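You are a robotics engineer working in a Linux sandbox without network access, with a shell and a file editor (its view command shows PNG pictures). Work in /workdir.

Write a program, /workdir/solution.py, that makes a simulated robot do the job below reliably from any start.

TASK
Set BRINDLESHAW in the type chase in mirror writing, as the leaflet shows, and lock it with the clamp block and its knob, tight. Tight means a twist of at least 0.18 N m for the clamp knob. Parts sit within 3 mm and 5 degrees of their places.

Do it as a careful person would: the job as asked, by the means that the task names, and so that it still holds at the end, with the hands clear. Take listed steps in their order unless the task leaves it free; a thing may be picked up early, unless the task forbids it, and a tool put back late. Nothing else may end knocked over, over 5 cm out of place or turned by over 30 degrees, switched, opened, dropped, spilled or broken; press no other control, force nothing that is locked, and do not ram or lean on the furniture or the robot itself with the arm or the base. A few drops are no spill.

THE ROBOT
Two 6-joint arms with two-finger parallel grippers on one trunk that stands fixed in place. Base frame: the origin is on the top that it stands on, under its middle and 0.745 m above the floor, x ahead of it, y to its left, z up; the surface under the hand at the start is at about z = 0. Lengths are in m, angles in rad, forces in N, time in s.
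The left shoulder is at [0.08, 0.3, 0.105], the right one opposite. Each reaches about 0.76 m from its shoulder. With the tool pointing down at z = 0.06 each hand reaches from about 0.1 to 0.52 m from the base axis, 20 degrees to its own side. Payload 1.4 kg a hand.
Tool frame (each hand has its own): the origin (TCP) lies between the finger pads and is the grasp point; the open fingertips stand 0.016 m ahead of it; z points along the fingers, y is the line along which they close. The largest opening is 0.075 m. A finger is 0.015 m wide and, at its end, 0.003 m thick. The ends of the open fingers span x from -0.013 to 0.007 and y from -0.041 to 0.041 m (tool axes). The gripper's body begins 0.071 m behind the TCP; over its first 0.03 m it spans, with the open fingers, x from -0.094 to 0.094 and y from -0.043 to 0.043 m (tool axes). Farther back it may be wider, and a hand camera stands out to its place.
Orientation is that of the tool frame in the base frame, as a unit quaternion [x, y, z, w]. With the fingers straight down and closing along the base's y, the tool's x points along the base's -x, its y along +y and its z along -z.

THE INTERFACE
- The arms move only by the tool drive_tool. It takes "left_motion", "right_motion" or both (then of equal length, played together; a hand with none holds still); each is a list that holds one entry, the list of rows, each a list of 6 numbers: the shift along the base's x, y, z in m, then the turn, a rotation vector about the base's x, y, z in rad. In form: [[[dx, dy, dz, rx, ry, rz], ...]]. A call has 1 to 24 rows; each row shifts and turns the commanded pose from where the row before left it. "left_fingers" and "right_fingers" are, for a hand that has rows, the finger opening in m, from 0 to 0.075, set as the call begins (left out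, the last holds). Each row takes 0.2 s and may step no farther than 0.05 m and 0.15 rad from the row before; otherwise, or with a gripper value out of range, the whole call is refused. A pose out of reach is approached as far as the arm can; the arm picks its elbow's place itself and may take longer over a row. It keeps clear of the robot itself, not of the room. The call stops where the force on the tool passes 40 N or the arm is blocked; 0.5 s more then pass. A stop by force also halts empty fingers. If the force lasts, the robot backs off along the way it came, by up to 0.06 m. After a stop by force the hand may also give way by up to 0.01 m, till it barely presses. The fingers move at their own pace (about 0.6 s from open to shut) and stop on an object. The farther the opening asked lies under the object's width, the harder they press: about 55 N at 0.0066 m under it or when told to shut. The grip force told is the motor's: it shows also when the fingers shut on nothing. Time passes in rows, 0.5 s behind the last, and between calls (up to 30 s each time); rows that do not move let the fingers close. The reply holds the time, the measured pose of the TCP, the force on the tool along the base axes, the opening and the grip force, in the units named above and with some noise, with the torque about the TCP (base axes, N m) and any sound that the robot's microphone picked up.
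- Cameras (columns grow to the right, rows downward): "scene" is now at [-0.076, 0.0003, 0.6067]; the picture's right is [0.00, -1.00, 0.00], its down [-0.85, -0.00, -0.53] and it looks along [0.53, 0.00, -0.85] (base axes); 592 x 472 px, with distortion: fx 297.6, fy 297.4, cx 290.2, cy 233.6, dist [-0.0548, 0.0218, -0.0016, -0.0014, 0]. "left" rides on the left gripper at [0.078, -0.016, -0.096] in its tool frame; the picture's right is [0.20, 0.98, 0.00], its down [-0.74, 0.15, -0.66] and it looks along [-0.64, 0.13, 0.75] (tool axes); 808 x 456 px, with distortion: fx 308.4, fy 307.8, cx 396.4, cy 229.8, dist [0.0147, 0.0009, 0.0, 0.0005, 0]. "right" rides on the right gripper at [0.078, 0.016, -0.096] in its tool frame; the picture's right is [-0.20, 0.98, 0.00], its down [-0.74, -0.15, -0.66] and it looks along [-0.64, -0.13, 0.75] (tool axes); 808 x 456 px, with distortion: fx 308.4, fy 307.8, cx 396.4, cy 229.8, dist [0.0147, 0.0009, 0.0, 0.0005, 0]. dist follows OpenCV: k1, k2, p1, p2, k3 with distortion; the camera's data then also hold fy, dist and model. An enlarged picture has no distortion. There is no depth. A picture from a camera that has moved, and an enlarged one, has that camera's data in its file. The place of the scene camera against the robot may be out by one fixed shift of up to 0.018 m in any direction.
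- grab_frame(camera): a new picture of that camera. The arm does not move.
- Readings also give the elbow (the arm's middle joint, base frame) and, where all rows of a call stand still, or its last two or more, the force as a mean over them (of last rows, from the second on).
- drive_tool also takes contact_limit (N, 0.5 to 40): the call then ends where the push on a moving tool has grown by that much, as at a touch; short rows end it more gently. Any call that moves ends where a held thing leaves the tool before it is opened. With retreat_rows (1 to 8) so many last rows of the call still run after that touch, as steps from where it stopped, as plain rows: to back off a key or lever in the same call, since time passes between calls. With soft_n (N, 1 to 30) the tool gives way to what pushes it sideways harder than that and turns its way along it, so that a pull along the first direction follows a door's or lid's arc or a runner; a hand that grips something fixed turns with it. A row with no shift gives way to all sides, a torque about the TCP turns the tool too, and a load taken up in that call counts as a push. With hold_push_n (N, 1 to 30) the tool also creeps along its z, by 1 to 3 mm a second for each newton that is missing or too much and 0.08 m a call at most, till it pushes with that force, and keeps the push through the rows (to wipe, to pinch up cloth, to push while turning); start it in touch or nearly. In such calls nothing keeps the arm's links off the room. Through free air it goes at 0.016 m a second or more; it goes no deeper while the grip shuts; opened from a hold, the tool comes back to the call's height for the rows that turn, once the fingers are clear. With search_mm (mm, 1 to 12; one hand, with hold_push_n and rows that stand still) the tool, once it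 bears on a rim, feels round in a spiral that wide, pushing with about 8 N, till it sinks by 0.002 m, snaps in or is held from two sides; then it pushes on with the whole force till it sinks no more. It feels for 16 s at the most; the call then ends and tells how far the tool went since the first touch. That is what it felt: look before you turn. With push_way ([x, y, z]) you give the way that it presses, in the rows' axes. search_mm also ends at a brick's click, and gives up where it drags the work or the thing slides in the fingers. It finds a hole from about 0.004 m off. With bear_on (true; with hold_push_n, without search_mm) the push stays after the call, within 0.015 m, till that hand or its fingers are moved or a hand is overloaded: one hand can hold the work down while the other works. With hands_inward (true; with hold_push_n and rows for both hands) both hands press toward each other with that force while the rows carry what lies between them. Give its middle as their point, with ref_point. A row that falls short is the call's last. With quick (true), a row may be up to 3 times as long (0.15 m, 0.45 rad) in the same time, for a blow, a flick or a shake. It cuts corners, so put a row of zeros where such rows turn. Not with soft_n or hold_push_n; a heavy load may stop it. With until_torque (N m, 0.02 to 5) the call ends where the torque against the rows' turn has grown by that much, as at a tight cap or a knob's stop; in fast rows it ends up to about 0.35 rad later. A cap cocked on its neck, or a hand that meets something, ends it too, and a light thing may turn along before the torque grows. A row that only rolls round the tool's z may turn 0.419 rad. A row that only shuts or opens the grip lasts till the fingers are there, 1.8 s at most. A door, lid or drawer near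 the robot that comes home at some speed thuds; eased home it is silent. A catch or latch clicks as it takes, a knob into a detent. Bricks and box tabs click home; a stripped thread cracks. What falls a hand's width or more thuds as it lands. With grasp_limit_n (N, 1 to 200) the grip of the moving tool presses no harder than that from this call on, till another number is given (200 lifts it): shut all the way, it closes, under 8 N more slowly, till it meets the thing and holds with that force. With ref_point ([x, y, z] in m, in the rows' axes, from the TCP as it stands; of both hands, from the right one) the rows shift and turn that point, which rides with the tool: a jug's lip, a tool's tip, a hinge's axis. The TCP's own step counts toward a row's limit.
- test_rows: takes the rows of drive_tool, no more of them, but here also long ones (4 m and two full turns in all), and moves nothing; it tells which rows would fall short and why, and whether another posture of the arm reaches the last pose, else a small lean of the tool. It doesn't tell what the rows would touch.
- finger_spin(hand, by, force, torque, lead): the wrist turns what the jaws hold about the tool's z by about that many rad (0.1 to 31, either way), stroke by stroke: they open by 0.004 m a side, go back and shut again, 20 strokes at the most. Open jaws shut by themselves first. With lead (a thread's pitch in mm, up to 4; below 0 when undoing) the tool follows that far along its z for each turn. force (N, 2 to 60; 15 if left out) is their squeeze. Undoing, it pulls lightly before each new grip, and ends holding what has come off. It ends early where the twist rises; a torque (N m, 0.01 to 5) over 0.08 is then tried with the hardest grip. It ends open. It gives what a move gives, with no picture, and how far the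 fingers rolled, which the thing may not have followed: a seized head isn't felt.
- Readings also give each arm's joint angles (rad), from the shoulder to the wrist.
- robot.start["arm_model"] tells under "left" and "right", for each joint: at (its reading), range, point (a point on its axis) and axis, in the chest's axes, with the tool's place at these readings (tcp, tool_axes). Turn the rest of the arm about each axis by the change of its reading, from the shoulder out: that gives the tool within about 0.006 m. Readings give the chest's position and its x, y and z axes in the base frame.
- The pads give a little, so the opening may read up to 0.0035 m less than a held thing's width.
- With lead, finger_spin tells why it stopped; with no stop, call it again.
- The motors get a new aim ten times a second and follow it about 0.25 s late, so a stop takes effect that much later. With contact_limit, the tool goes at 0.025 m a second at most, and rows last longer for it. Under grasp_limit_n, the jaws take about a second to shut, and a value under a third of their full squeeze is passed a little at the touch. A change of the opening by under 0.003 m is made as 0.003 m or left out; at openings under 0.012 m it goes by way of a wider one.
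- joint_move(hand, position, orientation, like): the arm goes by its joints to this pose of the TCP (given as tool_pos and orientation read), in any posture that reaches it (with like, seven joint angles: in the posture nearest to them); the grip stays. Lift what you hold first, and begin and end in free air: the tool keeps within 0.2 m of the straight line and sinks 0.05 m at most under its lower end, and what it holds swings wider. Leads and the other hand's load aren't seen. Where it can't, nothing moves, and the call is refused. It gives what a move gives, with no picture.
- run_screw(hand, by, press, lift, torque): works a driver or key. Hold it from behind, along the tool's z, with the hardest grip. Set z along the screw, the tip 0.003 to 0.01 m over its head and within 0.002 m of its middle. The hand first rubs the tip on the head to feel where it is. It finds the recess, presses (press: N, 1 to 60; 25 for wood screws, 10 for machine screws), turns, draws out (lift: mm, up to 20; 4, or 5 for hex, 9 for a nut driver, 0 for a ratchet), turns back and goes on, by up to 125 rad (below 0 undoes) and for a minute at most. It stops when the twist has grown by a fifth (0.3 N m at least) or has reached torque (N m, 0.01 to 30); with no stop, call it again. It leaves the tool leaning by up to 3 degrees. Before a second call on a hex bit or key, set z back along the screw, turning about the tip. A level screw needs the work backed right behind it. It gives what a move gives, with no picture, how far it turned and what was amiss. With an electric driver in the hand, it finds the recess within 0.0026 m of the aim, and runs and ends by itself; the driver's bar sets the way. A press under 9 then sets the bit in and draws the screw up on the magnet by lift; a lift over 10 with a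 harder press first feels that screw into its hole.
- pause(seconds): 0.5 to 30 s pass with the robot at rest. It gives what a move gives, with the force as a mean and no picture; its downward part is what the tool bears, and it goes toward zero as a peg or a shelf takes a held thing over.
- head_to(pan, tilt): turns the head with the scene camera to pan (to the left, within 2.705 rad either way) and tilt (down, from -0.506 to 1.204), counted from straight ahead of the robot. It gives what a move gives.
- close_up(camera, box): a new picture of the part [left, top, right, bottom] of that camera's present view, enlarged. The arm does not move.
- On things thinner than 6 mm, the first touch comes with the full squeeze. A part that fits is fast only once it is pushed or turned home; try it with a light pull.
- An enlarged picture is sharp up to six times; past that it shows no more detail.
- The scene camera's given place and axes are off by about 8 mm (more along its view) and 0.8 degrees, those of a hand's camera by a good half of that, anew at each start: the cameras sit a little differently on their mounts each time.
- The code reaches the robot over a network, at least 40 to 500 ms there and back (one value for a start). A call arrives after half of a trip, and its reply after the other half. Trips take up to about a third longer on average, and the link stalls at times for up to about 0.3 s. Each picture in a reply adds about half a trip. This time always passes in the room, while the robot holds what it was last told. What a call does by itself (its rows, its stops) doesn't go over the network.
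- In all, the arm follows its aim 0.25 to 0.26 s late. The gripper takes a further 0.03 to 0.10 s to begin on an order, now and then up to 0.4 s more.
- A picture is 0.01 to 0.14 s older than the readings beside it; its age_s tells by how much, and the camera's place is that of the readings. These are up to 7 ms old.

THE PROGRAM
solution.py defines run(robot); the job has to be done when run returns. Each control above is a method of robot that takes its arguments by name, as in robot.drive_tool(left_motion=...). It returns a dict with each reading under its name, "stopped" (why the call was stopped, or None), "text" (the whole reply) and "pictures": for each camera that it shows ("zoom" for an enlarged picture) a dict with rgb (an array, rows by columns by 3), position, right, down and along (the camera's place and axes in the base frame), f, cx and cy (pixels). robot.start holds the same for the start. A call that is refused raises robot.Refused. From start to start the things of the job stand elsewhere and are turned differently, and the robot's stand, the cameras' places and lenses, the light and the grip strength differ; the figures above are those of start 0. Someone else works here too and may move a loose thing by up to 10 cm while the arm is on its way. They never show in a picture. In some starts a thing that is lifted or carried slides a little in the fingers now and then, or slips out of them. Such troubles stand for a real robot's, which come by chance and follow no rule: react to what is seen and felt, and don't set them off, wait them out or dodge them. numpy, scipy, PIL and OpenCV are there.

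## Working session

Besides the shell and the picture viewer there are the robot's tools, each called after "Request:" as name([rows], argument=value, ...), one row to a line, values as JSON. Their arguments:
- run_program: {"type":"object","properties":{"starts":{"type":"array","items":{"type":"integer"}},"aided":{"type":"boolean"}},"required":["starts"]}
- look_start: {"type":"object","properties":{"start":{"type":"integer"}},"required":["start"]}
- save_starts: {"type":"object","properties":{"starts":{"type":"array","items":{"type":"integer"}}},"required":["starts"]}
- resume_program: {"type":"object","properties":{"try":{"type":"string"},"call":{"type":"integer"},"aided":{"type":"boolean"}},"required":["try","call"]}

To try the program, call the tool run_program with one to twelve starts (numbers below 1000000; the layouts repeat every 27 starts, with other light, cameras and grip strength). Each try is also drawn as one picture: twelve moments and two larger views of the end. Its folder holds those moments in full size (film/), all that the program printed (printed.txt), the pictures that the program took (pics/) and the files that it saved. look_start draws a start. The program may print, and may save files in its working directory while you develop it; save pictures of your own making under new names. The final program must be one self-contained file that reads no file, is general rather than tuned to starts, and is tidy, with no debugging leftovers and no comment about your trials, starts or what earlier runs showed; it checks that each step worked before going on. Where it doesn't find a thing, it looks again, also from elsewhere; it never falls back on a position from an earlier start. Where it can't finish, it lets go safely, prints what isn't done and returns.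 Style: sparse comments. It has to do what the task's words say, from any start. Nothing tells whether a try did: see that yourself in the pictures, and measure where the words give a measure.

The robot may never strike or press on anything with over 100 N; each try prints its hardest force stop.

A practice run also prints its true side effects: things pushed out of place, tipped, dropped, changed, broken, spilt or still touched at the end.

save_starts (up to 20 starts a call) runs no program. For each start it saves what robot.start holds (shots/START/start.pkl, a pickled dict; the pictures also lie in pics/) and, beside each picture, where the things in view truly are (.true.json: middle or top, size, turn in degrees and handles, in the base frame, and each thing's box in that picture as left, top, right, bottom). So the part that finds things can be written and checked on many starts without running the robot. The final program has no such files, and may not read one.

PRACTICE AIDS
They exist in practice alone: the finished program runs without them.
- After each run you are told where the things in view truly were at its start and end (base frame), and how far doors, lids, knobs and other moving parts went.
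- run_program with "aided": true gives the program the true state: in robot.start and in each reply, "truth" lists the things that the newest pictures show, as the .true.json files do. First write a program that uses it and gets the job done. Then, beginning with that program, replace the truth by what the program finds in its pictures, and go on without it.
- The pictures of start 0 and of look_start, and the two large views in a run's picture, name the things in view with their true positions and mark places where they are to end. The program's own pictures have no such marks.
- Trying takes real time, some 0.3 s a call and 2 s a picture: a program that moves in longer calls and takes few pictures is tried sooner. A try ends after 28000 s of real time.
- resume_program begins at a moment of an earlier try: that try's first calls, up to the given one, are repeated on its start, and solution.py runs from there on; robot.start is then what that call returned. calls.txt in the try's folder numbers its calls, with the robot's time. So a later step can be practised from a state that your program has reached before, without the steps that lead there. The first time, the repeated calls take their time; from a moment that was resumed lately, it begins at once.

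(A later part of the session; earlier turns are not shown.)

```bash
cd /workdir; cat src/solids.py src/find.py src/world.py
```

```text
# Solids are boxes (frame, low corner, high corner).
CARD_WIDTH, CARD_SLANT, CARD_FOOT, CARD_HEIGHT = 0.42, 0.297, 0.0965, 0.265
CARD_FACE = pose((0, -CARD_FOOT, 0), (-math.acos(CARD_HEIGHT / CARD_SLANT), 0, 0))
MAST = [(np.eye(4), (-0.05, -0.05, 0), (0.05, 0.05, 0.045)),
        (pose(r=(0, -0.33, 0)), (-0.025, -0.022, 0), (0.04, 0.022, 0.5))]
LINKS = ((0, (-0.045, -0.04, -0.105), (0.055, 0.04, 0.04)),
         (1, (-0.036, -0.04, 0), (0.036, 0.04, 0.17)),
         (1, (-0.04, -0.052, 0.17), (0.04, 0.052, 0.30)),
         (2, (-0.09, -0.045, -0.03), (0.0, 0.045, 0.10)),
         (2, (-0.092, -0.038, 0.10), (-0.028, 0.038, 0.275)),
         (3, (-0.035, -0.04, 0), (0.065, 0.04, 0.10)),
         (6, (-0.078, -0.034, -0.15), (-0.01, 0.034, -0.08)),
         (6, (-0.094, -0.045, -0.101), (0.01, 0.045, -0.06)),
         (6, (0.01, -0.034, -0.122), (0.1, 0.034, -0.078)))


def card_solids(t):
    return [(t @ CARD_FACE, (-CARD_WIDTH / 2, 0, 0), (CARD_WIDTH / 2, 0.05, CARD_SLANT)),
            (t, (-CARD_WIDTH / 2, 0, 0), (CARD_WIDTH / 2, CARD_FOOT, 0.19))]


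def arm_solids(hand, q, opening):
    frames = chain(hand, q)
    side = opening / 2
    return [(frames[k], low, high) for k, low, high in LINKS] + [
        (frames[6], (-0.062, -side - 0.034, -0.08), (0.007, side + 0.034, -0.035)),
        (frames[6], (-0.04, -side - 0.016, -0.035), (0.007, side + 0.016, -0.008)),
        (frames[6], (-0.018, -side - 0.007, -0.008), (0.007, side + 0.007, 0.016))]


def grown(solids, by):
    return [(frame, np.subtract(low, by), np.add(high, by)) for frame, low, high in solids]


def solids_of(name, t):
    if name == "card":
        return card_solids(t)
    if name == "chase":
        walls = [(t @ pose(r=(0, 0, a)), low, (CHASE_END, WALL_OUT, WALL_TOP)) for a in (0, math.pi)
                 for low in ((-CHASE_END, WALL_IN, 0), (CHANNEL_END, -WALL_OUT, 0))]
        return [(t, (-CHASE_END, -CHASE_SIDE, 0), (CHASE_END, CHASE_SIDE, FLOOR)), *walls,
                (t, (STUD_X - STUD_R, -STUD_R, 0), (STUD_X + STUD_R, STUD_R, STUD_TOP))]
    x, y, z = size_of(name)
    if name in WIDTH:
        return [(t, (-x / 2, -y / 2, 0), (x / 2, y / 2, SHOULDER)),
                (t, (1.5 * MM - x / 2, 2.2 * MM - y / 2, SHOULDER), (x / 2 - 1.5 * MM, y / 2 - 2.2 * MM, z))]
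    return [(t, (-x / 2, -y / 2, 0), (x / 2, y / 2, z))]


@lru_cache(None)
def skin(low, high):
    sides = [np.linspace(a, b, int((b - a) / 0.035) + 2) for a, b in zip(low, high)]
    p = np.stack(np.meshgrid(*sides), -1).reshape(-1, 3)
    return p[((p == low) | (p == high)).any(1)]


def points_of(solids):
    return np.vstack([apply(frame, skin(tuple(low), tuple(high))) for frame, low, high in solids])


def distance(points, solids):
    """The least distance from the points to the solids; below zero inside one."""
    least = 1.0
    for frame, low, high in solids:
        p = (points - frame[:3, 3]) @ frame[:3, :3]
        out = np.maximum(low - p, p - high)
        least = min(least, (np.linalg.norm(np.maximum(out, 0), axis=1) + np.minimum(out.max(1), 0)).min())
    return least


class Ground:
    """A picture laid flat on one level of the room."""

    def __init__(self, view, z, step, middle=(0.1, 0.0), half=0.76, slant=2.6):
        self.step, self.low = step, np.asarray(middle[:2]) - half
        s = np.arange(int(2 * half / step) + 1) * step
        x, y = np.meshgrid(self.low[0] + s, self.low[1] + s)
        shrink = step * view.f[0] / max(view.eye[2, 3], 0.05)
        self.rgb, self.seen = view.colours(np.stack([x, y, np.full_like(x, z)], -1), 0.3 * shrink)
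        self.seen &= np.hypot(x - view.eye[0, 3], y - view.eye[1, 3]) < slant * view.eye[2, 3]

    def tint(self, weights):
        return self.rgb @ np.float32(weights) / (self.rgb.sum(2) + 40)

    def usual(self, feature):
        return np.median(feature[self.seen]) if self.seen.any() else 0.0

    def peaks(self, feature, inner, outer, turns, least):
        """Poses at which a feature (0 to 1) fills an oblong and is missing from a larger one around it."""
        s = np.arange(-int(math.hypot(*outer) / self.step) - 1, int(math.hypot(*outer) / self.step) + 2) * self.step
        x, y = np.meshgrid(s, s)
        feature = np.float32(np.where(self.seen, np.clip(feature, 0, 1), 0.25))
        best, turn = np.full(feature.shape, -1, np.float32), np.zeros(feature.shape)
        for a in np.arange(turns) * math.pi / turns:
            u, v = np.abs(x * math.cos(a) + y * math.sin(a)), np.abs(y * math.cos(a) - x * math.sin(a))
            core, gap, whole = (np.clip(np.minimum(p - u, q - v) / self.step + 0.5, 0, 1)
                                for p, q in (inner, np.add(inner, outer) / 2, outer))
            kernel = core / core.sum() - (whole - gap) / (whole - gap).sum()
            score = cv2.filter2D(feature, -1, np.float32(kernel))
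            turn[score > best] = a
            best = np.maximum(best, score)
        found = []
        while len(found) < 3 and best.max() > least:
            i, j = np.unravel_index(best.argmax(), best.shape)
            found.append((float(best[i, j]), pose((*(self.low + self.step * np.array([j, i])), 0), (0, 0, turn[i, j]))))
            cv2.circle(best, (int(j), int(i)), len(s) // 2, -1, -1)
        return found


def spot_block(view):
    g = Ground(view, 0.015, 3 * MM)
    return g.peaks((g.tint((1, -2, 1)) - 0.06) / 0.07, (0.031, 0.013), (0.047, 0.031), 24, 0.45)


def spot_knob(view):
    g = Ground(view, KNOB_H, 2.5 * MM)
    around = cv2.morphologyEx(np.where(g.seen, g.rgb.max(2), 255), cv2.MORPH_OPEN, np.ones((19, 19)))
    light = np.log((g.rgb.min(2) + 10) / (np.maximum(around, g.usual(g.rgb.min(2))) + 10))
    return g.peaks((light - 0.15) / 0.3, (0.011, 0.011), (0.027, 0.027), 4, 0.65)


def spot_brass(view):
    g = Ground(view, 0.015, 2.5 * MM)
    yellow = g.tint((-0.5, 1, -0.5))
    return g.peaks((yellow - g.usual(yellow)) / 0.08, (0.008, 0.008), (0.03, 0.03), 2, 0.2)


def spot_chase(view):
    g = Ground(view, 0.02, 4 * MM)
    blue = g.tint((-1, 0, 1))
    return g.peaks((blue - g.usual(blue) - 0.008) / 0.028, (0.124, 0.033), (0.15, 0.058), 45, 0.4)


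def spot_card(view):
    light = cv2.morphologyEx(view.rgb.min(2), cv2.MORPH_CLOSE, np.ones((15, 15)))
    white = max(np.percentile(light[view.hidden < 0.5], 97), 140)
    light = np.clip((light / white - 0.68) / 0.14, 0, 1) * (1 - view.hidden) + 0.4 * view.hidden
    rim = np.array([(u, 0, v) for u in np.linspace(-1, 1, 9) for v in np.linspace(-1, 1, 7) if max(abs(u), abs(v)) == 1])
    half = np.array([CARD_WIDTH, 0, CARD_SLANT]) / 2
    rng = np.random.default_rng(0)
    bearing, far = rng.uniform(-math.pi, math.pi, 20000), rng.uniform(0.35, 0.85, 20000)
    tries = np.column_stack([far * np.cos(bearing), far * np.sin(bearing), bearing + rng.uniform(-2.4, -0.7, 20000)])
    for margin in (0.03, 0.02, 0.015, 0.01, 0.007, 0.005):
        p = apply(CARD_FACE, np.vstack([rim * (half - margin), rim * (half + margin)]) + (0, 0, half[2]))
        xy = (p[:, 0] + 1j * p[:, 1]) * np.exp(1j * tries[:, 2:]) + tries[:, :1] + 1j * tries[:, 1:2]
        uv = view.project(np.stack([xy.real, xy.imag, np.broadcast_to(p[:, 2], xy.shape)], -1))
        value = np.where(view.inside(uv), view.sample(uv, light), 0.4)
        score = value[:, :len(rim)].mean(1) - value[:, len(rim):].mean(1)
        best = tries[np.argsort(-score)[:40]]
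        tries = np.repeat(best, 60, 0) + rng.standard_normal((2400, 3)) * margin * np.array([0.6, 0.6, 3])
    return [(score.max(), pose((*best[0, :2], 0), (0, 0, best[0, 2])))] if score.max() > 0.3 else []


def spot_warm(view):
    """Middles and sizes of the patches of wood or brass, the largest first."""
    g = Ground(view, 0.015, 3 * MM)
    warm = g.tint((1, 0, -1))
    mask = g.seen & (warm > min(g.usual(warm), 0.05) + 0.09) & (g.tint((1, -2, 1)) < 0.07) & (g.rgb.max(2) > 70)
    _, _, stats, _ = cv2.connectedComponentsWithStats(cv2.morphologyEx(np.uint8(mask), cv2.MORPH_CLOSE, np.ones((7, 7))))
    return [(np.r_[g.low + g.step * (box[:2] + box[2:4] / 2), 0.015], g.step * box[2:4].max() / 2)
            for box in sorted(stats[1:], key=lambda box: -box[4]) if box[4] >= 12]


@lru_cache(None)
def type_patterns():
    x, y = np.meshgrid(np.arange(-14.0, 15), np.arange(-14.0, 15))
    names, inks, masks = [], [], []
    for letter in GLYPHS:
        ink = cv2.GaussianBlur(np.float32(glyph_ink(letter)), (0, 0), 7)
        for a in np.radians(np.arange(0, 360, 7.5)):
            u, v = x * math.cos(a) + y * math.sin(a), y * math.cos(a) - x * math.sin(a)
            mask = (np.abs(u) < WIDTH[letter] / MM / 2 - 0.3) & (np.abs(v) < DEPTH / MM / 2 - 0.7)
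            shape = cv2.remap(ink, np.float32(10 * u + 130), np.float32(10 * v + 130), cv2.INTER_LINEAR)
            shape = (shape - shape[mask].mean()) * mask
            names.append((letter, a))
            inks.append(shape.ravel() / np.linalg.norm(shape))
            masks.append(mask.ravel())
    return names, np.float32(inks).T, np.float32(masks).T


def read_type(view, z, middle, half):
    """The letters that stand face up on the level z around a point, the surest first.

    Each comes with its score and with one or two readings (letter, pose).
    """
    g = Ground(view, z + FACE, MM, middle, half + 0.02, 1.5)
    red, blue = np.sqrt(g.rgb[..., 0] + 10), np.sqrt(g.rgb[..., 2] + 10)
    red_ground, blue_ground = (cv2.morphologyEx(image, cv2.MORPH_OPEN, cv2.getStructuringElement(cv2.MORPH_ELLIPSE, (7, 7)))
                               for image in (red, blue))
    ink = np.maximum(blue - blue_ground, 0.7 * (red - red_ground) * (red_ground < 11.5)) * g.seen
    dense = cv2.GaussianBlur(ink, (0, 0), 4.5)
    dense[:20], dense[-20:], dense[:, :20], dense[:, -20:] = 0, 0, 0, 0
    tops = np.argwhere((dense == cv2.dilate(dense, np.ones((13, 13)))) & (dense > 0.9))
    names, inks, masks = type_patterns()
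    found = []
    for i, j in sorted(tops, key=lambda p: -dense[tuple(p)])[:16]:
        score = 1.0
        for image in (ink, red - 11):
            cuts = np.lib.stride_tricks.sliding_window_view(image[i - 20:i + 21, j - 20:j + 21], (29, 29)).reshape(169, -1)
            energy = np.maximum(cuts ** 2 @ masks - (cuts @ masks) ** 2 / masks.sum(0), 0)
            match = np.maximum(cuts @ inks, 1e-3)
            score = score * match / np.sqrt(energy + 100) * (match / match.max()) ** 0.3
        best, readings = score.max(0), {}
        for n in takewhile(lambda n: best[n] > max(0.8 * best.max(), 0.36) and len(readings) < 2, np.argsort(-best)):
            v, u = np.add(divmod(score[:, n].argmax(), 13), (i - 6, j - 6))
            if g.seen[v - 14:v + 15, u - 14:u + 15].ravel()[masks[:, n] > 0].mean() < 0.9:
                break
            readings.setdefault(names[n][0], pose((*(g.low + MM * np.array([u, v])), z), (0, 0, names[n][1])))
        if readings and best.max() > 0.42:
            found.append((best.max(), list(readings.items())))
    return sorted(found, key=lambda f: -f[0])


class Trouble(Exception):
    pass


class NotFound(Trouble):
    pass


class Stopped(Trouble):
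    pass


def standing(shift, turn):
    return np.array([shift, shift, 0.3 * MM, 0.004, 0.004, turn])


def lift(z):
    return pose((0, 0, z))


def yaw_of(t):
    return math.atan2(t[1, 0], t[0, 0])


class World:
    """One Gaussian belief over the errors of the arms and the head and the poses of the things."""
    NOISE = np.diag([0.25 * MM] * 3 + [0.003] * 3) ** 2

    def __init__(self):
        self.value, self.slot, self.cov = {}, {}, np.zeros((0, 0))

    def __getitem__(self, name):
        return self.value[name]

    def __contains__(self, name):
        return name in self.value

    def things(self):
        return {name: t for name, t in self.value.items() if isinstance(name, str)}

    def put(self, name, value, spread):
        if name not in self.slot:
            self.slot[name] = slice(len(self.cov), len(self.cov) + 6)
            self.cov = np.pad(self.cov, (0, 6))
        s = self.slot[name]
        self.cov[s], self.cov[:, s] = 0, 0
        self.cov[s, s] = np.diag(spread) ** 2
        self.value[name] = value

    def loosen(self, name, spread, keep=1.0):
        s = self.slot[name]
        self.cov[s] *= keep
        self.cov[:, s] *= keep
        self.cov[s, s] += np.diag(spread) ** 2

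    def forget(self, name):
        self.value.pop(name, None)

    def seen_from(self, camera, t, name=None):
        """How the pose in which a camera sees a thing at t depends on the belief, and its covariance."""
        h = np.zeros((6, len(self.cov)))
        if name:
            h[:, self.slot[name]] = np.eye(6)
        for key, (speeds, spins) in camera.errors(t[:3, 3]).items():
            h[:, self.slot[key]] = -np.hstack([speeds @ t[:3, :3], spins @ t[:3, :3]]).T
        return h, h @ self.cov @ h.T + self.NOISE

    def surprise(self, camera, name, fit):
        _, s = self.seen_from(camera, self[name], name)
        d = difference(self[name], fit.pose, np.zeros(3))
        return d @ np.linalg.solve(np.eye(6) + fit.info @ s, fit.info @ d)

    def observe(self, camera, name, fit):
        h, s = self.seen_from(camera, self[name], name)
        after = np.linalg.inv(np.linalg.inv(s) + fit.info)
        gain = self.cov @ h.T @ np.linalg.inv(s)
        step = gain @ after @ (fit.info @ difference(self[name], fit.pose, np.zeros(3)) + fit.pull)
        self.cov -= gain @ (s - after) @ gain.T
        for key, value in self.value.items():
            part = step[self.slot[key]]
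            self.value[key] = value + part if value.ndim == 1 else shifted(value, part, np.zeros(3))
            if value.ndim == 1:
                self.loosen(key, 0.1 * np.abs(part))


class Camera:
    def __init__(self, robot, world, name):
        self.robot, self.world, self.name = robot, world, name
        self.whole = View(robot.start["pictures"][name], self)

    def picture(self, at=None, size=0.0):
        """The whole picture, or a close-up that reaches at least size around a point of the room."""
        if at is None:
            return self.robot.grab_frame(camera=self.name)["pictures"][self.name]
        v = self.whole
        depth = max(apply(inv(self.eye), at)[2], 0.05)
        half = np.clip(size * v.f[0] / depth, v.h / 12, v.h / 2 - 1) * np.array([v.w / v.h, 1])
        middle = np.clip(v.project(at), half, (v.w, v.h) - half)
        box = [int(side) for side in np.r_[middle - half, middle + half]]
        return self.robot.close_up(camera=self.name, box=box)["pictures"]["zoom"]


class Head(Camera):
    def __init__(self, robot, world):
        super().__init__(robot, world, "scene")
        self.told = None
        world.put(("head", "shift"), np.zeros(6), [0.008] * 3 + [0.002] * 3)
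        world.put(("head", "mount"), np.zeros(6), [0.006, 0.006, 0.012, 0.014, 0.014, 0.014])

    @property
    def eye(self):
        shift, mount = self.world["head", "shift"], self.world["head", "mount"]
        return pose(shift[:3], shift[3:]) @ self.told @ pose(mount[:3], mount[3:])

    def errors(self, point):
        def free(t):
            axes = t[:3, :3].T
            return np.vstack([axes, np.cross(axes, point - t[:3, 3])]), np.vstack([0 * axes, axes])
        return {("head", "shift"): free(np.eye(4)), ("head", "mount"): free(self.eye)}

    def turn(self, pan):
        self.robot.head_to(pan=pan, tilt=1.05)
        self.robot.pause(seconds=0.5)
        self.world.loosen(("head", "mount"), [0.001] * 3 + [0.003] * 3)

    def view(self, at=None, size=0.0):
        pic = self.picture(at, size)
        u, _, v = np.linalg.svd(np.column_stack([pic["right"], pic["down"], pic["along"]]))
        self.told = pose(pic["position"], u @ v)
        return View(pic, self)


class Arm(Camera):
    """Moves one arm through joint space, allowing for the offsets and the friction of its joints."""
    OFFSET = np.radians([[-0.5, 0.5, 0.5, 2.0, 1.0, 0.0], [1.2, 1.0, 1.2, 2.0, 2.0, 3.0]])
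    PLAY = np.array([0.003, 0.002, 0.0025, 0.004, 0.004, 0.004])
    BAND = np.array([0.0046, 0.0092, 0.009, 0.007, 0.0068, 0.0077])

    def __init__(self, robot, world, hand):
        super().__init__(robot, world, hand)
        world.put((hand, "offset"), *self.OFFSET.copy())
        world.put((hand, "play"), np.zeros(6), self.PLAY)
        self.q = np.delete(robot.start[hand + "_joint angles"], 2)
        self.read(robot.start)
        self.aim, self.aim_known = self.q.copy(), False
        self.band, self.sag = self.BAND.copy(), np.zeros(6)
        self.lens, self.calibrated = nominal_lens(hand), False
        self.holds, self.in_hand = None, None

    def read(self, reply):
        h = self.name
        q = inverse(h, pose(reply[h + "_tool_pos"], Rotation.from_quat(reply[h + "_orientation"]).as_matrix()))
        told = np.delete(reply[h + "_joint angles"], 2)
        if np.abs(q - told).max() > 0.02:
            q = told
        moved = np.linalg.norm(q - self.q)
        keep = 0.92 * math.exp(-moved)
        self.world.value[h, "play"] *= keep
        self.world.loosen((h, "play"), self.PLAY * math.sqrt(1 - keep ** 2), keep)
        self.world.loosen((h, "offset"), self.PLAY * 0.2 * math.sqrt(moved))
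        self.q, self.opening, self.squeeze = q, reply[h + "_gripper_width"], reply[h + "_grip_force"]
        self.force, self.twist = np.array(reply[h + "_force"]), reply[h + "_ft_torque"][2]

    @property
    def error(self):
        return self.world[self.name, "offset"] + self.world[self.name, "play"]

    @property
    def tool(self):
        return forward(self.name, self.q + self.error)

    @property
    def eye(self):
        return self.tool @ self.lens

    def errors(self, point):
        s, frames = SIDE[self.name], chain(self.name, self.q + self.error)[:6]
        local = ((0, 0, -s), (0, 1, 0), (0, 1, 0), (0, 1, 0), (-s, 0, 0), (0, 0, -s))
        axes = np.array([f[:3, :3] @ axis for f, axis in zip(frames, local)])
        moves = np.cross(axes, point - np.array([f[:3, 3] for f in frames])), axes
        return {(self.name, "offset"): moves, (self.name, "play"): moves}

    def solids(self, q=None, opening=None):
        q = self.q if q is None else q
        return arm_solids(self.name, q + self.error, round(self.opening if opening is None else opening, 3))

    def joints(self, t):
        return inverse(self.name, t) - self.error

    def drive(self, aims, fingers=None, **options):
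        """Plays joint aims as rows, splitting those that are too long. Tells why it stopped, if it did."""
        rows, ends, last, before = [], [], self.aim, forward(self.name, self.aim)
        for aim in np.clip(aims, Q_LOW + 0.015, Q_HIGH - 0.015):
            goal = forward(self.name, aim)
            n = int(max(np.linalg.norm(goal[:3, 3] - before[:3, 3]) / 0.035,
                        np.linalg.norm(rotvec(goal[:3, :3] @ before[:3, :3].T)) / 0.13)) + 1
            for q in np.linspace(last, aim, n + 1)[1:]:
                t = forward(self.name, q)
                rows.append(np.r_[t[:3, 3] - before[:3, 3], rotvec(t[:3, :3] @ before[:3, :3].T)].tolist())
                ends.append(q)
                before = t
            last = aim
        if fingers is not None:
            options[self.name + "_fingers"] = float(fingers)
        for k in range(0, len(rows), 24):
            reply = self.robot.drive_tool(**{self.name + "_motion": [rows[k:k + 24]]}, **options)
            self.read(reply)
            self.aim = ends[k:k + 24][-1]
            stop = reply["stopped"] or next((key for key in reply if "out of reach" in key), None)
            if not stop and np.abs(self.aim - self.q).max() > 0.12:
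                stop = "the arm did not follow"
            if stop:
                note("STOPPED", stop, (self.aim - self.q) * 1e3)
                self.aim, self.aim_known = self.q.copy(), False
                return stop
        return None

    def reset_aim(self):
        """Rows are relative; in free air this ties them to a known pose again."""
        if not self.aim_known:
            aim = np.clip(self.q, Q_LOW + 0.03, Q_HIGH - 0.03)
            t = forward(self.name, aim)
            try:
                self.read(self.robot.joint_move(hand=self.name, position=t[:3, 3].tolist(), like=np.insert(aim, 2, 0).tolist(),
                                                orientation=Rotation.from_matrix(t[:3, :3]).as_quat().tolist()))
                self.aim, self.aim_known = aim, True
                note("reset aim", (self.q - aim) * 1e3)
            except self.robot.Refused as e:
                note("RESET REFUSED", str(e))

    def move(self, aims, **options):
        stop = self.drive(aims, **options)
        if stop:
            raise Stopped(stop)

    def lead(self, way):
        return self.sag + np.sign(way) * self.band

    def straight(self, t, pace=0.005):
        """Joint aims for a straight way from where the tool is to t, each leading its joint by the friction."""
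        here = self.tool
        turn = rotvec(t[:3, :3] @ here[:3, :3].T)
        n = int(max(np.linalg.norm(t[:3, 3] - here[:3, 3]) / pace, np.linalg.norm(turn) / (8 * pace))) + 1
        qs = [self.joints(pose(here[:3, 3] + s * (t[:3, 3] - here[:3, 3]), rot(s * turn) @ here[:3, :3]))
              for s in np.arange(1, n + 1) / n]
        way = (qs[-1] - self.q) * (np.abs(qs[-1] - self.q) > 0.003)
        return [q + self.lead(way) for q in qs + qs[-1:]]

    def along(self, poses):
        """Joint aims through a series of tool poses."""
        qs = np.array([self.joints(t) for t in poses])
        ways = np.gradient(qs, axis=0)
        aims = qs + self.sag + self.band * np.tanh(ways / 0.002)
        return [*aims, aims[-1]]

    def line(self, t, pace=0.005, **options):
        self.move(self.straight(t, pace), **options)

    def settle(self, t, tolerance=0.6 * MM, tries=4):
        """Brings the tool down to rest at t, each joint always arriving from the same side."""
        goal = self.joints(t)
        way = goal - self.joints(lift(0.012) @ t)
        way[[0, 4, 5]] = 0.02, 0.03, 0.03
        way = np.sign(way) * np.maximum(np.abs(way), 0.02)
        for _ in range(tries):
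            goal = self.joints(t)
            back = goal - way + self.lead(-way)
            self.move([back, back] + [goal - s * way + self.lead(way) for s in (0.75, 0.5, 0.25, 0, 0)])
            late = np.clip(goal - self.q, -0.008, 0.008)
            self.sag = np.clip(self.sag + 0.3 * late, -0.02, 0.02)
            self.band = np.clip(self.band + 0.1 * np.sign(way) * late, 0.5 * self.BAND, 1.6 * self.BAND)
            miss = (self.tool - t)[:3, 3]
            note("settle", miss * 1e3, late * 1e3)
            if np.linalg.norm(miss[:2]) < tolerance:
                break

    def dip(self, depth):
        """Lowers the tool onto something. Far out, only the shoulder moves, since the other joints would drag it aside."""
        reach = np.linalg.norm(self.tool[:2, 3] - chain(self.name, self.q)[1][:2, 3])
        aims = np.tile(self.aim, (4, 1))
        aims[:, 1] = self.q[1] + self.lead(1)[1] + np.array([1, 2, 3, 3]) / 3 * depth / reach
        self.drive(aims if reach > 0.3 else self.straight(lift(-depth) @ self.tool, 0.003))

    def relax(self):
        self.drive([self.q + self.sag] * 2)

    def grip(self, opening, rows=4, **options):
        return self.drive([self.aim] * rows, fingers=opening, **options)

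    def view(self, at=None, size=0.0):
        view = View(self.picture(at, size), self)
        view.hidden = finger_mask(view, self.tool, self.opening)
        return view

    def calibrate(self):
        """Finds where the camera sits on the hand from the fingertips in its picture."""
        view = View(self.picture(apply(self.tool, (0, 0, 0.008)), 0.033), self)
        cov = np.diag([0.005] * 3 + [0.012] * 3) ** 2
        fit = track([view], lambda eye: finger_edges(self.opening), self.tool, cov, self.lens[:3, 3], 70)
        note("lens", fit.support, difference(self.tool, fit.pose, np.zeros(3)) * U)
        if fit.support > 0.7:
            self.lens, self.calibrated = inv(fit.pose) @ self.eye, True
```

```bash
cd /workdir; cat src/sight.py src/plan.py
```

```text
HALF_TURN = pose(r=(0, 0, math.pi))
TRAY_FLOOR = 4 * MM
SYMMETRIC = "IHSN"
SPOTTERS = {"chase": (spot_chase, 0.13), "block": (spot_block, 0.06), "knob": (spot_knob, 0.045)}
EVERYTHING = {*WIDTH, *SPOTTERS, "card"}
SPOT_ERROR = {"chase": (0.012, 0.005, 0.05), "card": (0.015, 0.015, 0.04), "block": (0.005, 0.004, 0.1),
              "knob": (0.004, 0.004, 0.08)}
# Places that are lighter on a part than on the same part turned by half a turn.
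LIGHT_MARKS = {"block": np.column_stack([ring(-HOLE_X, 1.5 * MM, 6), np.full(6, BLOCK[2])]),
               "chase": np.vstack([np.linspace((STUD_X, 0, 0.026), (STUD_X, 0, 0.038), 12),
                                   np.linspace((-0.03, -0.029, FLOOR), (0.03, -0.029, FLOOR), 12)])}


def apart(a, b):
    return np.linalg.norm(a[:2, 3] - b[:2, 3])


def opposed(a, b):
    """Whether a would be nearer to b after half a turn about its own z."""
    return np.trace((inv(a) @ b)[:2, :2]) < 0


class Sight:
    """Finds and follows the things in the pictures of all three cameras."""

    def __init__(self, robot):
        self.robot, self.world = robot, World()
        self.head = Head(robot, self.world)
        self.arms = [Arm(robot, self.world, hand) for hand in SIDE]
        self.row, self.last_seen, self.clutter, self.dropped = {}, {}, [], set()

    def missing(self, names):
        known = [*self.world.things(), *self.row, *(arm.holds for arm in self.arms if arm.holds)]
        return set(names) - {part_of(name) for name in known}

    def remember(self, name, t):
        self.last_seen[part_of(name)] = t @ lying(name) if fallen(name) else t

    def known_as(self, part):
        return next((name for name in self.world.things() if part_of(name) == part), None)

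    def parts_in_row(self):
        return {name: self.world["chase"] @ t for name, t in self.row.items()} if "chase" in self.world else {}

    def all_things(self):
        return {**self.world.things(), **self.parts_in_row()}

    def look(self, camera, at=None, size=0.0, card=True):
        view = camera.view(at, size)
        solids = MAST + [s for arm in self.arms for s in arm.solids()[:5 if arm is camera else None]]
        view.hide(grown(solids, 0.012) + (card_solids(self.world["card"]) if card and "card" in self.world else []))
        return view

    def hide_held(self, view):
        for arm in self.arms:
            if arm.holds:
                view.hide(grown(solids_of(arm.holds, arm.tool @ arm.in_hand), 1.5 * MM))

    def covers(self, name):
        """The solids that may cover a thing."""
        w, solids = self.world, []
        if "chase" in w and name != "card":
            solids += [s for part, t in self.parts_in_row().items() for s in solids_of(part, t)]
            if name == "chase":
                solids += [s for part, t in w.things().items() if part != name and t[2, 3] > FLOOR / 2 for s in solids_of(part, t)]
            else:
                solids += solids_of("chase", w["chase"])[1:]
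                if not fallen(name):
                    solids.append((w["chase"], (-CHASE_END, -WALL_IN, 0), (CHASE_END, WALL_IN, WALL_TOP)))
        return grown(solids, 0.5 * MM)

    def fit(self, views, name, t, cov, pivot=(0, 0, 0), sides_only=False):
        anchor = self.world["chase"] if name == "chase" and name in self.world else t
        covers = [(inv(anchor) @ frame, low, high) for frame, low, high in self.covers(name)]
        held = name in (arm.holds for arm in self.arms)
        for view in views * (not held):
            self.hide_held(view)

        def model(eye):
            e = edges_of(name, eye)
            if sides_only:
                e = e[np.abs(e[:, 3]) > 0.999]
            elif name in WIDTH and t[2, 3] > FLOOR / 2 and not held:
                # In the chase, only the raised letter stands out.
                e = e[(e[:, 6:] == DARKER).all(1)]
            return e[~shadowed(e[:, :3] + (eye - e[:, :3]) * 0.004, eye, covers)]
        fit = track(views, model, t, cov, pivot, 60)
        show(name, views, model, fit.pose)
        return fit

    def grounded(self, view, name, t):
        """The pose of a thing that shows at t, moved along the line of sight onto what it stands on."""
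        if name in ("chase", "card"):
            return pose((*t[:2, 3], 0), (0, 0, yaw_of(t)))
        size = size_of(name)
        top = view.project(apply(t, (0, 0, size[2])))

        def on(z):
            return pose((*view.on_level(top, z + size[2])[0, :2], z), (0, 0, yaw_of(t)))
        if "chase" in self.world:
            levels = [(FLOOR, 0, CHANNEL_END, 9 * MM), (WALL_TOP, 0, CHASE_END, WALL_OUT + 3 * MM), (FLOOR, 0, CHASE_END, CHASE_SIDE)]
            for z, x, along, across in [(STUD_TOP - 3 * MM, STUD_X, 5 * MM, 5 * MM)] * (name == "knob") + levels:
                p = apply(inv(self.world["chase"]), on(z)[:3, 3])
                if abs(p[0] - x) < along and abs(p[1]) < across:
                    return on(z)
        return on(TRAY_FLOOR * (self.wood_around(view, t, max(size) / 2 + 0.01) > 0.5))

    def take_in(self, view, name, fit):
        w, camera = self.world, view.camera
        if name == "card":
            fit = fit._replace(info=np.linalg.solve(np.eye(6) + 100 * fit.info @ w.NOISE, fit.info), pull=np.zeros(6))
        if name == "knob" and name in w:
            w.value[name] = w[name] @ pose(r=(0, 0, yaw_of(inv(w[name]) @ fit.pose)))
            w.loosen(name, [0, 0, 0, 0, 0, 0.1])
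        if name not in w or w.surprise(camera, name, fit) > 40:
            note("NEW" if name not in w else f"MOVED {w.surprise(camera, name, fit):.0f}", name)
            if name in w and camera in self.arms:
                w.loosen((camera.name, "offset"), 0.2 * Arm.OFFSET[1])
            w.forget(self.known_as(part_of(name)))
            w.put(name, self.grounded(view, name, fit.pose), standing(0.05, 0.3))
            if (fallen(name) or fit.pose[2, 2] < 0.99) and w.surprise(camera, name, fit) > 40:
                note("ASKEW", name, round(w.surprise(camera, name, fit)), rotvec(fit.pose) * 57.3, fit.pose[:3, 3] * 1e3)
                w.put(name, fit.pose, np.repeat((0.05, 0.3), 3))
        w.observe(camera, name, fit)
        self.remember(name, w[name])
        check(camera, name, w)

    def follow(self, name, views, slack=0.0):
        """Refines a thing's pose, if the views show it about where it is believed to be, or within slack along its x."""
        w, camera = self.world, views[0].camera
        cov = 2 * w.seen_from(camera, w[name], name)[1] + np.diag([slack ** 2, 0, 0, 0, 0, 0])
        fit = self.fit(views, name, w[name], cov)
        note("follow", name, round(fit.support, 2), round(fit.ends, 2), fit.count, difference(w[name], fit.pose, np.zeros(3)) * U)
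        if name == "chase" and fit.ends < 0.42:
            fit = self.fit(views, name, w[name], cov, sides_only=True)
            note("SIDES ONLY", round(fit.support, 2))
        if fit.support < 0.52 or fit.count < 24:
            return False
        self.take_in(views[0], name, fit)
        return True

    def verify(self, name, t, views):
        """The fit of a thing that was spotted at t, or None if its edges are not there."""
        camera, t = views[0].camera, self.grounded(views[0], name, t)
        cov = self.world.seen_from(camera, t)[1]
        along, across, turn = SPOT_ERROR.get(name, (0.001, 0.001, 0.06))
        ray = apply(inv(t), camera.eye[:3, 3])
        ray = np.r_[ray / ray[2], 0, 0, 0]
        cov = np.diag([along ** 2, across ** 2, 1e-7, cov[3, 3], cov[4, 4], turn ** 2]) + cov[2, 2] * np.outer(ray, ray)
        if name == "chase" and self.row and opposed(t, self.last_seen[name]):
            t, cov = t @ HALF_TURN, cov * np.outer(*[(-1, -1, 1, -1, -1, 1)] * 2)
        fit = self.fit(views, name, t, cov)
        if name in LIGHT_MARKS and fit.support > 0.4 and not (name == "chase" and self.row):
            contrast = self.mark_contrast(views, name, fit.pose)
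            note("contrast", round(float(contrast), 2))
            if abs(contrast) < 0.2:
                return None
            if contrast < 0:
                fit = self.fit(views, name, fit.pose @ HALF_TURN, np.diag(np.diag(cov)) / 4)
        note("verify", camera.name, name, round(fit.support, 2), round(fit.ends, 2), fit.count, difference(t, fit.pose, np.zeros(3)) * U)
        return fit if fit.support > (0.55 if name in WIDTH else 0.6) and fit.ends > 0.42 and fit.count >= 24 else None

    def confirm(self, name, t, views):
        fit = self.verify(name, t, views)
        if fit:
            self.take_in(views[0], name, fit)
        return bool(fit)

    @staticmethod
    def mark_contrast(views, name, t):
        """Above zero if a part lies the way round that t has it."""
        points = np.array([apply(t, LIGHT_MARKS[name]), apply(t @ HALF_TURN, LIGHT_MARKS[name])])
        for view in views:
            rgb, seen = view.colours(points)
            if seen.all(0).sum() >= 6:
                light = np.log(rgb[:, seen.all(0), 0] + 20)
                return (light[0] - light[1]).mean()
        return 0.0

    @staticmethod
    def wood_around(view, t, radius):
        rgb, seen = view.colours(apply(t, np.column_stack([ring(0, radius, 36), np.zeros(36)]))[None])
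        return ((rgb[..., 0] > 1.45 * rgb[..., 2]) & seen).sum() / max(seen.sum(), 1)

    def read_letters(self, view, middle, half, wanted):
        """Takes in the wanted letters that stand around a point and tells which these are."""
        w, eye, fits = self.world, view.eye, {}
        found = read_type(view, TRAY_FLOOR, middle, half)
        turns = [np.exp(1j * yaw_of(t)) for score, ((letter, t), *_) in found if score > 0.6 and letter not in SYMMETRIC + "C"]
        for score, readings in found:
            at = self.grounded(view, *readings[0])
            if not wanted & dict(readings).keys() or any(apart(at, t) < 0.007 for t in self.parts_in_row().values()):
                continue
            tries = []
            for letter, t in readings:
                if letter in SYMMETRIC:
                    if letter not in self.last_seen and not turns:
                        break
                    if opposed(t, self.last_seen.get(letter, pose(r=(0, 0, np.angle(sum(turns)))))):
                        t = t @ HALF_TURN
                fit = self.verify(letter, t, [view])
                if fit:
                    tries.append((fit.support, letter, fit))
            if not tries:
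                continue
            _, letter, fit = max(tries)
            doubted = (letter in w and apart(w[letter], at) > 0.05
                       or any(apart(at, t) < 0.015 for other, t in w.things().items() if other != letter))
            if letter in wanted and letter not in self.row and not (doubted and score < 0.7):
                fits.setdefault(letter, fit)
        for letter, fit in fits.items():
            self.take_in(view, letter, fit._replace(pose=view.eye @ inv(eye) @ fit.pose))
        return set(fits)

    def best_lie(self, view, starts, shift, tilt, turn):
        """(score, name, fit) for the best of some guesses (name, pose of the body's middle) at how a part lies."""
        found = []
        for name, middle in starts:
            ray = apply(inv(middle), view.eye[:3, 3])
            ray = np.r_[3 * shift * ray / np.linalg.norm(ray), 0, 0, 0]
            cov = np.diag([shift, shift, shift, tilt, tilt, turn]) ** 2 + np.outer(ray, ray)
            fit = self.fit([view], name, middle @ pose(-body_middle(name)), cov, body_middle(name))
            # The lie that is believed so far is given up only for a clearly better one.
            kept = name in self.world and (inv(self.world[name]) @ fit.pose)[0, 0] > 0.9
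            found.append((fit.count * (fit.support - 0.5) + 3 * kept - 5 * (fit.pose[2, 2] < 0.99), name, fit))
        return max(found, key=lambda f: f[0])

    def find_fallen(self, camera, part, at):
        """Looks for a part that may lie any way up around a point, and tells the name it then goes by."""
        view, found = self.look(camera, at, 0.035 + size_of(part)[0] / 2), []
        if part in WIDTH and part in self.read_letters(view, at, 0.02, set(WIDTH)):
            return part
        for tilts, spread in (([(0, 0)], 0.025), (ring(0, 0.45, 5), 0.15)):
            for lies, turns in (("02", 12), ("4135", 6)):
                _, name, fit = self.best_lie(view, [(part + lies[0], pose(at, (*tilt, 0)) @ pose(r=(0, 0, k * math.pi / 6)))
                                                    for k in range(turns) for tilt in tilts], 3 * MM, spread, 0.18)
                found.append(self.best_lie(view, [(part + lie, fit.pose @ pose(body_middle(name), (0, 0, k * math.pi / 2)))
                                                  for lie in lies for k in range(4)], 0.8 * MM, 0.015, 0.03))
            _, name, fit = max(found, key=lambda f: f[0])
            if fit.support > 0.75:
                break
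        t = fit.pose @ lying(name)
        if part in SYMMETRIC and opposed(t, self.last_seen[part]):
            t = t @ HALF_TURN
        name = max((part + lie for lie in "012345"), key=lambda name: (t @ inv(lying(name)))[2, 2])
        t, name = t @ inv(lying(name)), name.rstrip("5")
        fit = self.fit([view], name, t, np.diag(np.repeat((0.5 * MM, 0.01), 3)) ** 2)
        note("FALLEN", camera.name, name, [round(f[0]) for f in found].__repr__(), round(fit.support, 2), fit.count, t[:3, 3] * 1e3, rotvec(t) * 57.3)
        others = [t for other, t in self.all_things().items() if other in WIDTH and other != part]
        if fit.support < 0.66 or fit.count < 40 or any(apart(t, other) < 0.011 for other in others):
            return None
        self.take_in(view, name, fit)
        return name

    def scan(self, camera, wanted):
        """Looks for things all over a camera's view and tells which of them it saw."""
        view, seen = self.look(camera, card="card" not in wanted), set()
        if "card" in wanted:
            if camera is self.head and any(self.confirm("card", t, [view]) for _, t in spot_card(view)):
                seen.add("card")
            if "card" in self.world:
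                view.hide(card_solids(self.world["card"]))
        for name, (spot, size) in SPOTTERS.items():
            if name in wanted - self.dropped and any(self.confirm(name, t, [self.look(camera, t[:3, 3], size), view])
                                                     for _, t in spot(view)[:2]):
                seen.add(name)
        if wanted & set(WIDTH):
            for middle, half in spot_warm(view)[:5]:
                seen |= self.read_letters(self.look(camera, middle, half + 0.015), middle, half, wanted - seen)
        view.hide(grown([s for name, t in self.all_things().items() if name in WIDTH
                         for s in solids_of(name, t)], 3 * MM))
        for part in self.missing(wanted) & (self.dropped | WIDTH.keys() & self.last_seen.keys()):
            spot = SPOTTERS[part][0] if part in SPOTTERS else spot_brass
            if any(self.find_fallen(camera, part, apply(t, (0, 0, 0.015))) for _, t in spot(view)):
                seen.add(part)
        return seen

    def sight_held(self, arm, view, scales=(1, 3, 6)):
        """Refines where the held part sits in the hand; False if it is not seen there."""
        name, t, across, best = arm.holds, arm.tool @ arm.in_hand, abs(arm.in_hand[1, 1]) < 0.5, 0.45
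        view = copy(view)
        view.hidden = finger_mask(view, arm.tool, arm.opening)
        for scale in takewhile(lambda _: best < 0.65, scales):
            spread = np.array([0.8 * MM * scale, 0.5 * MM, 0.8 * MM * scale, 0.01, 0.03 * scale, 0.01])
            if name == "knob":
                spread[[1, 3, 5]] = spread[0], spread[4], 0.1
            elif across:
                spread = spread[[1, 0, 2, 4, 3, 5]]
            fit = self.fit([view], name, t, np.diag(spread) ** 2, (0, 0, 0.017))
            note("held", name, scale, round(fit.support, 2), fit.count, difference(t, fit.pose, np.zeros(3)) * U)
            if fit.support > best + 0.01 * (scale - 1) and fit.count >= 20:
                best, arm.in_hand = fit.support, inv(arm.tool) @ fit.pose
        return best > 0.45


GRIP_LOW = 11.9 * MM
CARRY = 0.054
FINGER_SIDE = np.vstack([np.linspace(a, b, 25) for a, b in (((7, 0, -8), (7, 0, 16)), ((7, 0, 16), (-5.3, 0, 16)),
                                                             ((-5.3, 0, 16), (-25, 0, -8)))]) * MM
# Turn about the part's z, lean about the closing line, and how little that way of holding is liked.
SETTING_GRIPS = ((0, 0, 0), (0, -0.18, 0.1), (0, 0.2, 0.3), (0, -0.35, 0.3), (math.pi, -0.35, 0.6), (math.pi, -0.2, 1.2))
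KNOB_LEANS = (0, -0.3, 0.3)
# The hand leans this far to take a fallen part, and as far the other way to put it down; its weight does the rest.
RIGHTING = 0.63
MOVING_GRIPS = tuple((turn, lean, cost) for turn in np.arange(4) * math.pi / 2
                     for lean, cost in ((0, 0.3), (-0.35, 0.65), (0.3, 0.6), (-0.58, 1.5)))


def finger_reach(t, top):
    """The fingers' lowest point in a part's frame, and from where to where along x they reach below top."""
    p = apply(t, FINGER_SIDE)
    low = p[p[:, 2] < max(top, p[:, 2].min() + MM)]
    return p[:, 2].min(), low[:, 0].min(), low[:, 0].max()


@lru_cache(None)
def grasp(name, turn, lean, setting, depth=0.0):
    """The tool in a part's frame. For setting, the fingers keep clear of the part's neighbour in the row."""
    t = pose(r=rot((0, 0, turn * setting)) @ rot((math.pi, 0, 0)) @ rot((0, lean, 0)))
    low = KNOB_NECK if name == "knob" else GRIP_LOW if setting else size_of(name)[2] - depth
    t[2, 3] = low - finger_reach(t, 0)[0]
    _, back, front = finger_reach(t, min(size_of(name)[2], SHOULDER))
    if name != "knob" or lean:
        t[0, 3] = -(back + front) / 2
    if name != "knob" and setting:
        t[0, 3] = min(t[0, 3], size_of(name)[0] / 2 - front - 1.3 * MM)
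    return t if setting else pose(r=(0, 0, turn)) @ t


def righting_grasp(name, turn):
    t = pose(r=rot((0, 0, turn)) @ rot((math.pi, 0, 0)) @ rot((0, -RIGHTING * math.cos(turn), 0)))
    t[2, 3] = max(size_of(name)[2] / 2 - 6 * MM, 2.5 * MM) - finger_reach(t, 0)[0]
    t[0, 3] = -apply(t, (0, 0, TIP))[0] - 2 * MM
    return t


def righted(name, g):
    """What a part held by the grip g is when it has been put down, and its frame in the one that it comes to rest in."""
    if not fallen(name) or g[0, 2] > -0.45:
        return name, np.eye(4)
    (x, _, z), lie = size_of(name), int(name[-1])
    tipped = pose((z / 2, 0, 0), (0, max(math.asin(g[0, 2]) - RIGHTING, -math.pi / 2), 0)) @ pose((x / 2, 0, 0))
    return (part_of(name) + "1", tipped) if lie == 4 else (part_of(name), pose(r=(0, 0, -lie * math.pi / 2)) @ tipped)


def grips(name, setting):
    if name == "knob":
        return [(grasp(name, turn, lean, setting), abs(lean)) for turn in np.arange(12) * math.pi / 6 for lean in KNOB_LEANS]
    if setting:
        return [(grasp(name, turn, lean, True), cost) for turn, lean, cost in SETTING_GRIPS]
    # A fallen part is taken by its top, above the rim of a tray.
    depths = ((5.5 * MM, 0), (4 * MM, 0.4)) if fallen(name) else ((13 * MM, 0),)
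    found = [(g, cost + more) for turn, lean, cost in MOVING_GRIPS for depth, more in depths
             if width_in(name, g := grasp(name, turn, lean, False, depth)) < 0.04]
    ends = (-0.019, 0.019) if size_of(name)[0] > 0.05 else ()
    return found + [(pose((x, 0, 0)) @ g, cost + 0.5) for g, cost in found for x in ends]


def width_in(name, g):
    return 2 * KNOB_R if name == "knob" else np.abs(g[:2, 1]) @ size_of(name)[:2]


def cheapest(ways):
    return sorted(ways, key=lambda way: way[0])


def carried(t):
    return lift(max(CARRY - t[2, 3], 0.035)) @ t


def perch(hand, heading, radius=0.2, z=0.155):
    a = SIDE[hand] * heading
    return pose((0.06 + radius * math.cos(a), 0.3 * SIDE[hand] + radius * math.sin(a), z),
                rot((0, 0, a)) @ rot((0, math.pi, 0)))


class Planner(Sight):
    """Chooses grips, places and ways that the arms can take without touching anything."""

    def other(self, arm):
        return self.arms[arm is self.arms[0]]

    def fixtures(self):
        return MAST + (card_solids(self.world["card"]) if "card" in self.world else [])

    def clearance(self, arm, q, opening, solids):
        own = arm.solids(q, opening)
        return min(distance(points_of(own[1:]), solids), distance(points_of(own[6:]), own[:3]) + 0.004)

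    def rest(self, arm):
        """Joints at which an arm is out of the other's way."""
        choices = [arm.joints(perch(arm.name, heading)) for heading in (0.9, 1.3, 0.5, 0.1)]
        return next((q for q in choices if self.clearance(arm, q, 0.04, self.fixtures()) > 0.03), choices[-1])

    def strain(self, arm, t):
        """How near a tool pose takes an arm to its limits: 0 with room to spare, None beyond them."""
        q = arm.joints(t)
        room = min((q - Q_LOW).min(), (Q_HIGH - q).min(), (q[2] - 0.45) / 2)
        return None if room < 0.06 else max(0.25 - room, 0) * 4 + max(0.8 - q[2], 0) * 5

    def brushes(self, arm, t, tool, opening):
        """Whether a hand that leans far over to the part at t would touch the top, a tray or another thing."""
        things = [s for name, there in self.all_things().items() if apart(t, there) > 0.008 for s in solids_of(name, there)]
        points = np.vstack([points_of(things), *[(*xy, 0.012) for xy in self.clutter]])
        return (tool[2, 2] > -math.cos(RIGHTING + 0.06)
                or distance(points, arm.solids(arm.joints(tool), opening)[5:]) < 0.007)

    def effort(self, arm, t, g, solids, opening):
        """The cost of holding a part at t by the grip g and of lifting it from there, or None if it cannot be done."""
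        tools = [t @ g, carried(t) @ g]
        strains = [self.strain(arm, tool) for tool in tools]
        if None in strains or tools[0][2, 2] > -math.cos(0.5) and self.brushes(arm, t, tools[0], opening):
            return None
        room = min(self.clearance(arm, arm.joints(tool), opening, solids) for tool in tools)
        return None if room < 0.008 else max(strains) + 25 * max(0.045 - room, 0)

    def surroundings(self, arm):
        other = self.other(arm)
        return self.fixtures() + other.solids(self.rest(other), 0.04)

    def can_reach(self, arm, t, room):
        return self.strain(arm, t) is not None and self.clearance(arm, arm.joints(t), 0.075, self.surroundings(arm)) > room

    def neighbours(self, name):
        return [s for other, t in self.all_things().items() if other != name for s in solids_of(other, t)]

    def crowding(self, arm, name, g):
        """A cost for open fingers that would come down askew, or on or near other things."""
        tool, width = self.world[name] @ g, width_in(name, g)
        tips = [apply(tool, FINGER_SIDE + (0, s * (width / 2 + y), 0)) for s in (1, -1) for y in (0.003, 0.01, 0.017)]
        roots = points_of(arm.solids(arm.joints(tool), width + 0.016)[-3:-1])
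        room = min(distance(np.vstack([*tips, roots]), self.neighbours(name)), np.min(tips, (0, 1))[2])
        return 1000 * max(0.0015 - room, 0) + 4 * abs(tool[2, 1])

    def ways_to_hold(self, name, t, setting):
        """(cost, arm, grip) for all that can take a part at t, the cheapest first."""
        found = []
        for arm in self.arms:
            solids = self.surroundings(arm)
            for g, cost in grips(name, setting):
                effort = self.effort(arm, t, g, solids, width_in(name, g) + 0.016)
                if effort is not None:
                    found.append((cost + effort, arm, g))
        return cheapest(found)

    def arc(self, arm, at, g):
        """(cost, first, last): the headings between which an arm can best turn the knob at a place, clockwise."""
        solids, step, best = self.surroundings(arm), math.pi / 18, None
        efforts = [self.effort(arm, pose(at, (0, 0, -k * step)), g, solids, 0.045) for k in range(36)]
        for k in range(36):
            span = list(takewhile(lambda effort: effort is not None, (efforts[(k + j) % 36] for j in range(14))))
            for n in range(4, len(span) + 1):
                way = max(span[:n]) + 2.5 / (n - 1), -k * step, -(k + n - 1) * step
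                best = min(best or way, way)
        return best

    def spots(self, name, near):
        """Free places on the top, the nearest to a point first."""
        hull = cv2.convexHull(np.float32([t[:2, 3] for t in self.world.things().values()] + self.clutter + [(0.06, 0.3), (0.06, -0.3)]))
        solids = self.neighbours(name) + MAST + [(pose((0.06, y, 0)), (-0.06, -0.11, 0), (0.06, 0.11, 0.1)) for y in (-0.3, 0.3)]
        grid = np.stack(np.meshgrid(np.arange(-0.1, 0.5, 0.02), np.arange(-0.6, 0.61, 0.02)), -1).reshape(-1, 2)
        room = 0.03 + size_of(name)[0] / 2
        for xy in grid[np.argsort(np.linalg.norm(grid - near, axis=1))]:
            if (cv2.pointPolygonTest(hull, tuple(map(float, xy)), True) > 0.01
                    and distance(np.array([(*xy, 0.01)]), solids) > room
                    and all(np.linalg.norm(xy - at) > room for at in self.clutter)):
                yield xy

    def relay(self, name, arm, g, onward, near):
        """(cost, pose) of a place where an arm can put a part down for one of the onward ways to take it up."""
        solids = {a: self.surroundings(a) for a in self.arms}
        opening, best = width_in(name, g) + 0.016, None
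        for count, xy in enumerate(self.spots(name, near)):
            for yaw in np.arange(12) * math.pi / 6:
                t = pose((*xy, 0), (0, 0, yaw))
                if self.strain(arm, t @ g) is None:
                    continue
                for cost, taker, h in onward:
                    if self.strain(taker, t @ h) is None or best and cost > best[0]:
                        continue
                    efforts = self.effort(arm, t, g, solids[arm], opening), self.effort(taker, t, h, solids[taker], opening)
                    if None not in efforts:
                        total = cost + sum(efforts) + np.linalg.norm(xy - near)
                        best = min(best or (total, t), (total, t), key=lambda b: b[0])
            if best and (best[0] < onward[0][0] + 0.35 or count > 30):
                break
        return best

    def path(self, arm, a, b):
        """Joint steps from a to b on which the tool does not sag."""
        ends = [forward(arm.name, q + arm.error) for q in (a, b)]
        steps = []
        for s in np.linspace(0, 1, int(np.abs(b - a).max() / 0.07) + 2)[1:]:
            q = a + s * (b - a)
            t = forward(arm.name, q + arm.error)
            level = inverse(arm.name, lift(max(ends[0][2, 3] + s * (ends[1] - ends[0])[2, 3] - t[2, 3], 0)) @ t)
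            if np.abs(level - arm.error - q).max() < 0.5:
                q = np.clip(level - arm.error, np.minimum(Q_LOW + 0.02, q), np.maximum(Q_HIGH - 0.02, q))
            steps.append(q)
        return steps

    def route(self, arm, goal, opening):
        """Joint steps to the goal: straight if that is free, otherwise by two trees that grow from both ends."""
        solids = self.fixtures() + self.other(arm).solids()
        need = min(0.025, *(self.clearance(arm, q, opening, solids) - 0.002 for q in (arm.q, goal)))

        def free_steps(a, b):
            return list(takewhile(lambda q: self.clearance(arm, q, opening, solids) > need, self.path(arm, a, b)))

        def joined(a, b):
            return len(free_steps(a, b)) == len(self.path(arm, a, b))
        rng, ways = np.random.default_rng(0), [[[arm.q]], [[goal]]]
        stops = [arm.q, goal] if joined(arm.q, goal) else None
        for k in range(300):
            if stops:
                break
            q = inverse(arm.name, perch(arm.name, 0, rng.uniform(0.12, 0.33), rng.uniform(0.075, 0.16)))
            q[0] = rng.uniform(min(arm.q[0], goal[0]) - 0.6, max(arm.q[0], goal[0]) + 0.6)
            q[5] = rng.uniform(-1.9, 1.9)
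            if (q < Q_LOW + 0.06).any() or (q > Q_HIGH - 0.06).any():
                continue
            ends = []
            for tree in ways[::1 - 2 * (k % 2)]:
                way = min(tree, key=lambda way: np.linalg.norm((way[-1] - q) * (1, 1, 1, 1, 1, 0.4)))
                steps = free_steps(way[-1], q)
                if not steps:
                    break
                tree.append(way + steps[-1:])
                ends.append(tree[-1])
                if len(ends) == 2 and np.abs(steps[-1] - q).max() < 1e-3:
                    first, second = ends[::1 - 2 * (k % 2)]
                    stops = first + second[-2::-1]
                q = steps[-1]
        if not stops:
            raise Trouble(f"no free way for the {arm.name} arm")
        steps, k = [], 0
        while k < len(stops) - 1:
            j = next(j for j in range(len(stops) - 1, k, -1) if j == k + 1 or joined(stops[k], stops[j]))
            steps, k = steps + self.path(arm, stops[k], stops[j]), j
        note("route", arm.name, len(stops) - 2, len(steps), round(need, 3))
        return steps
```

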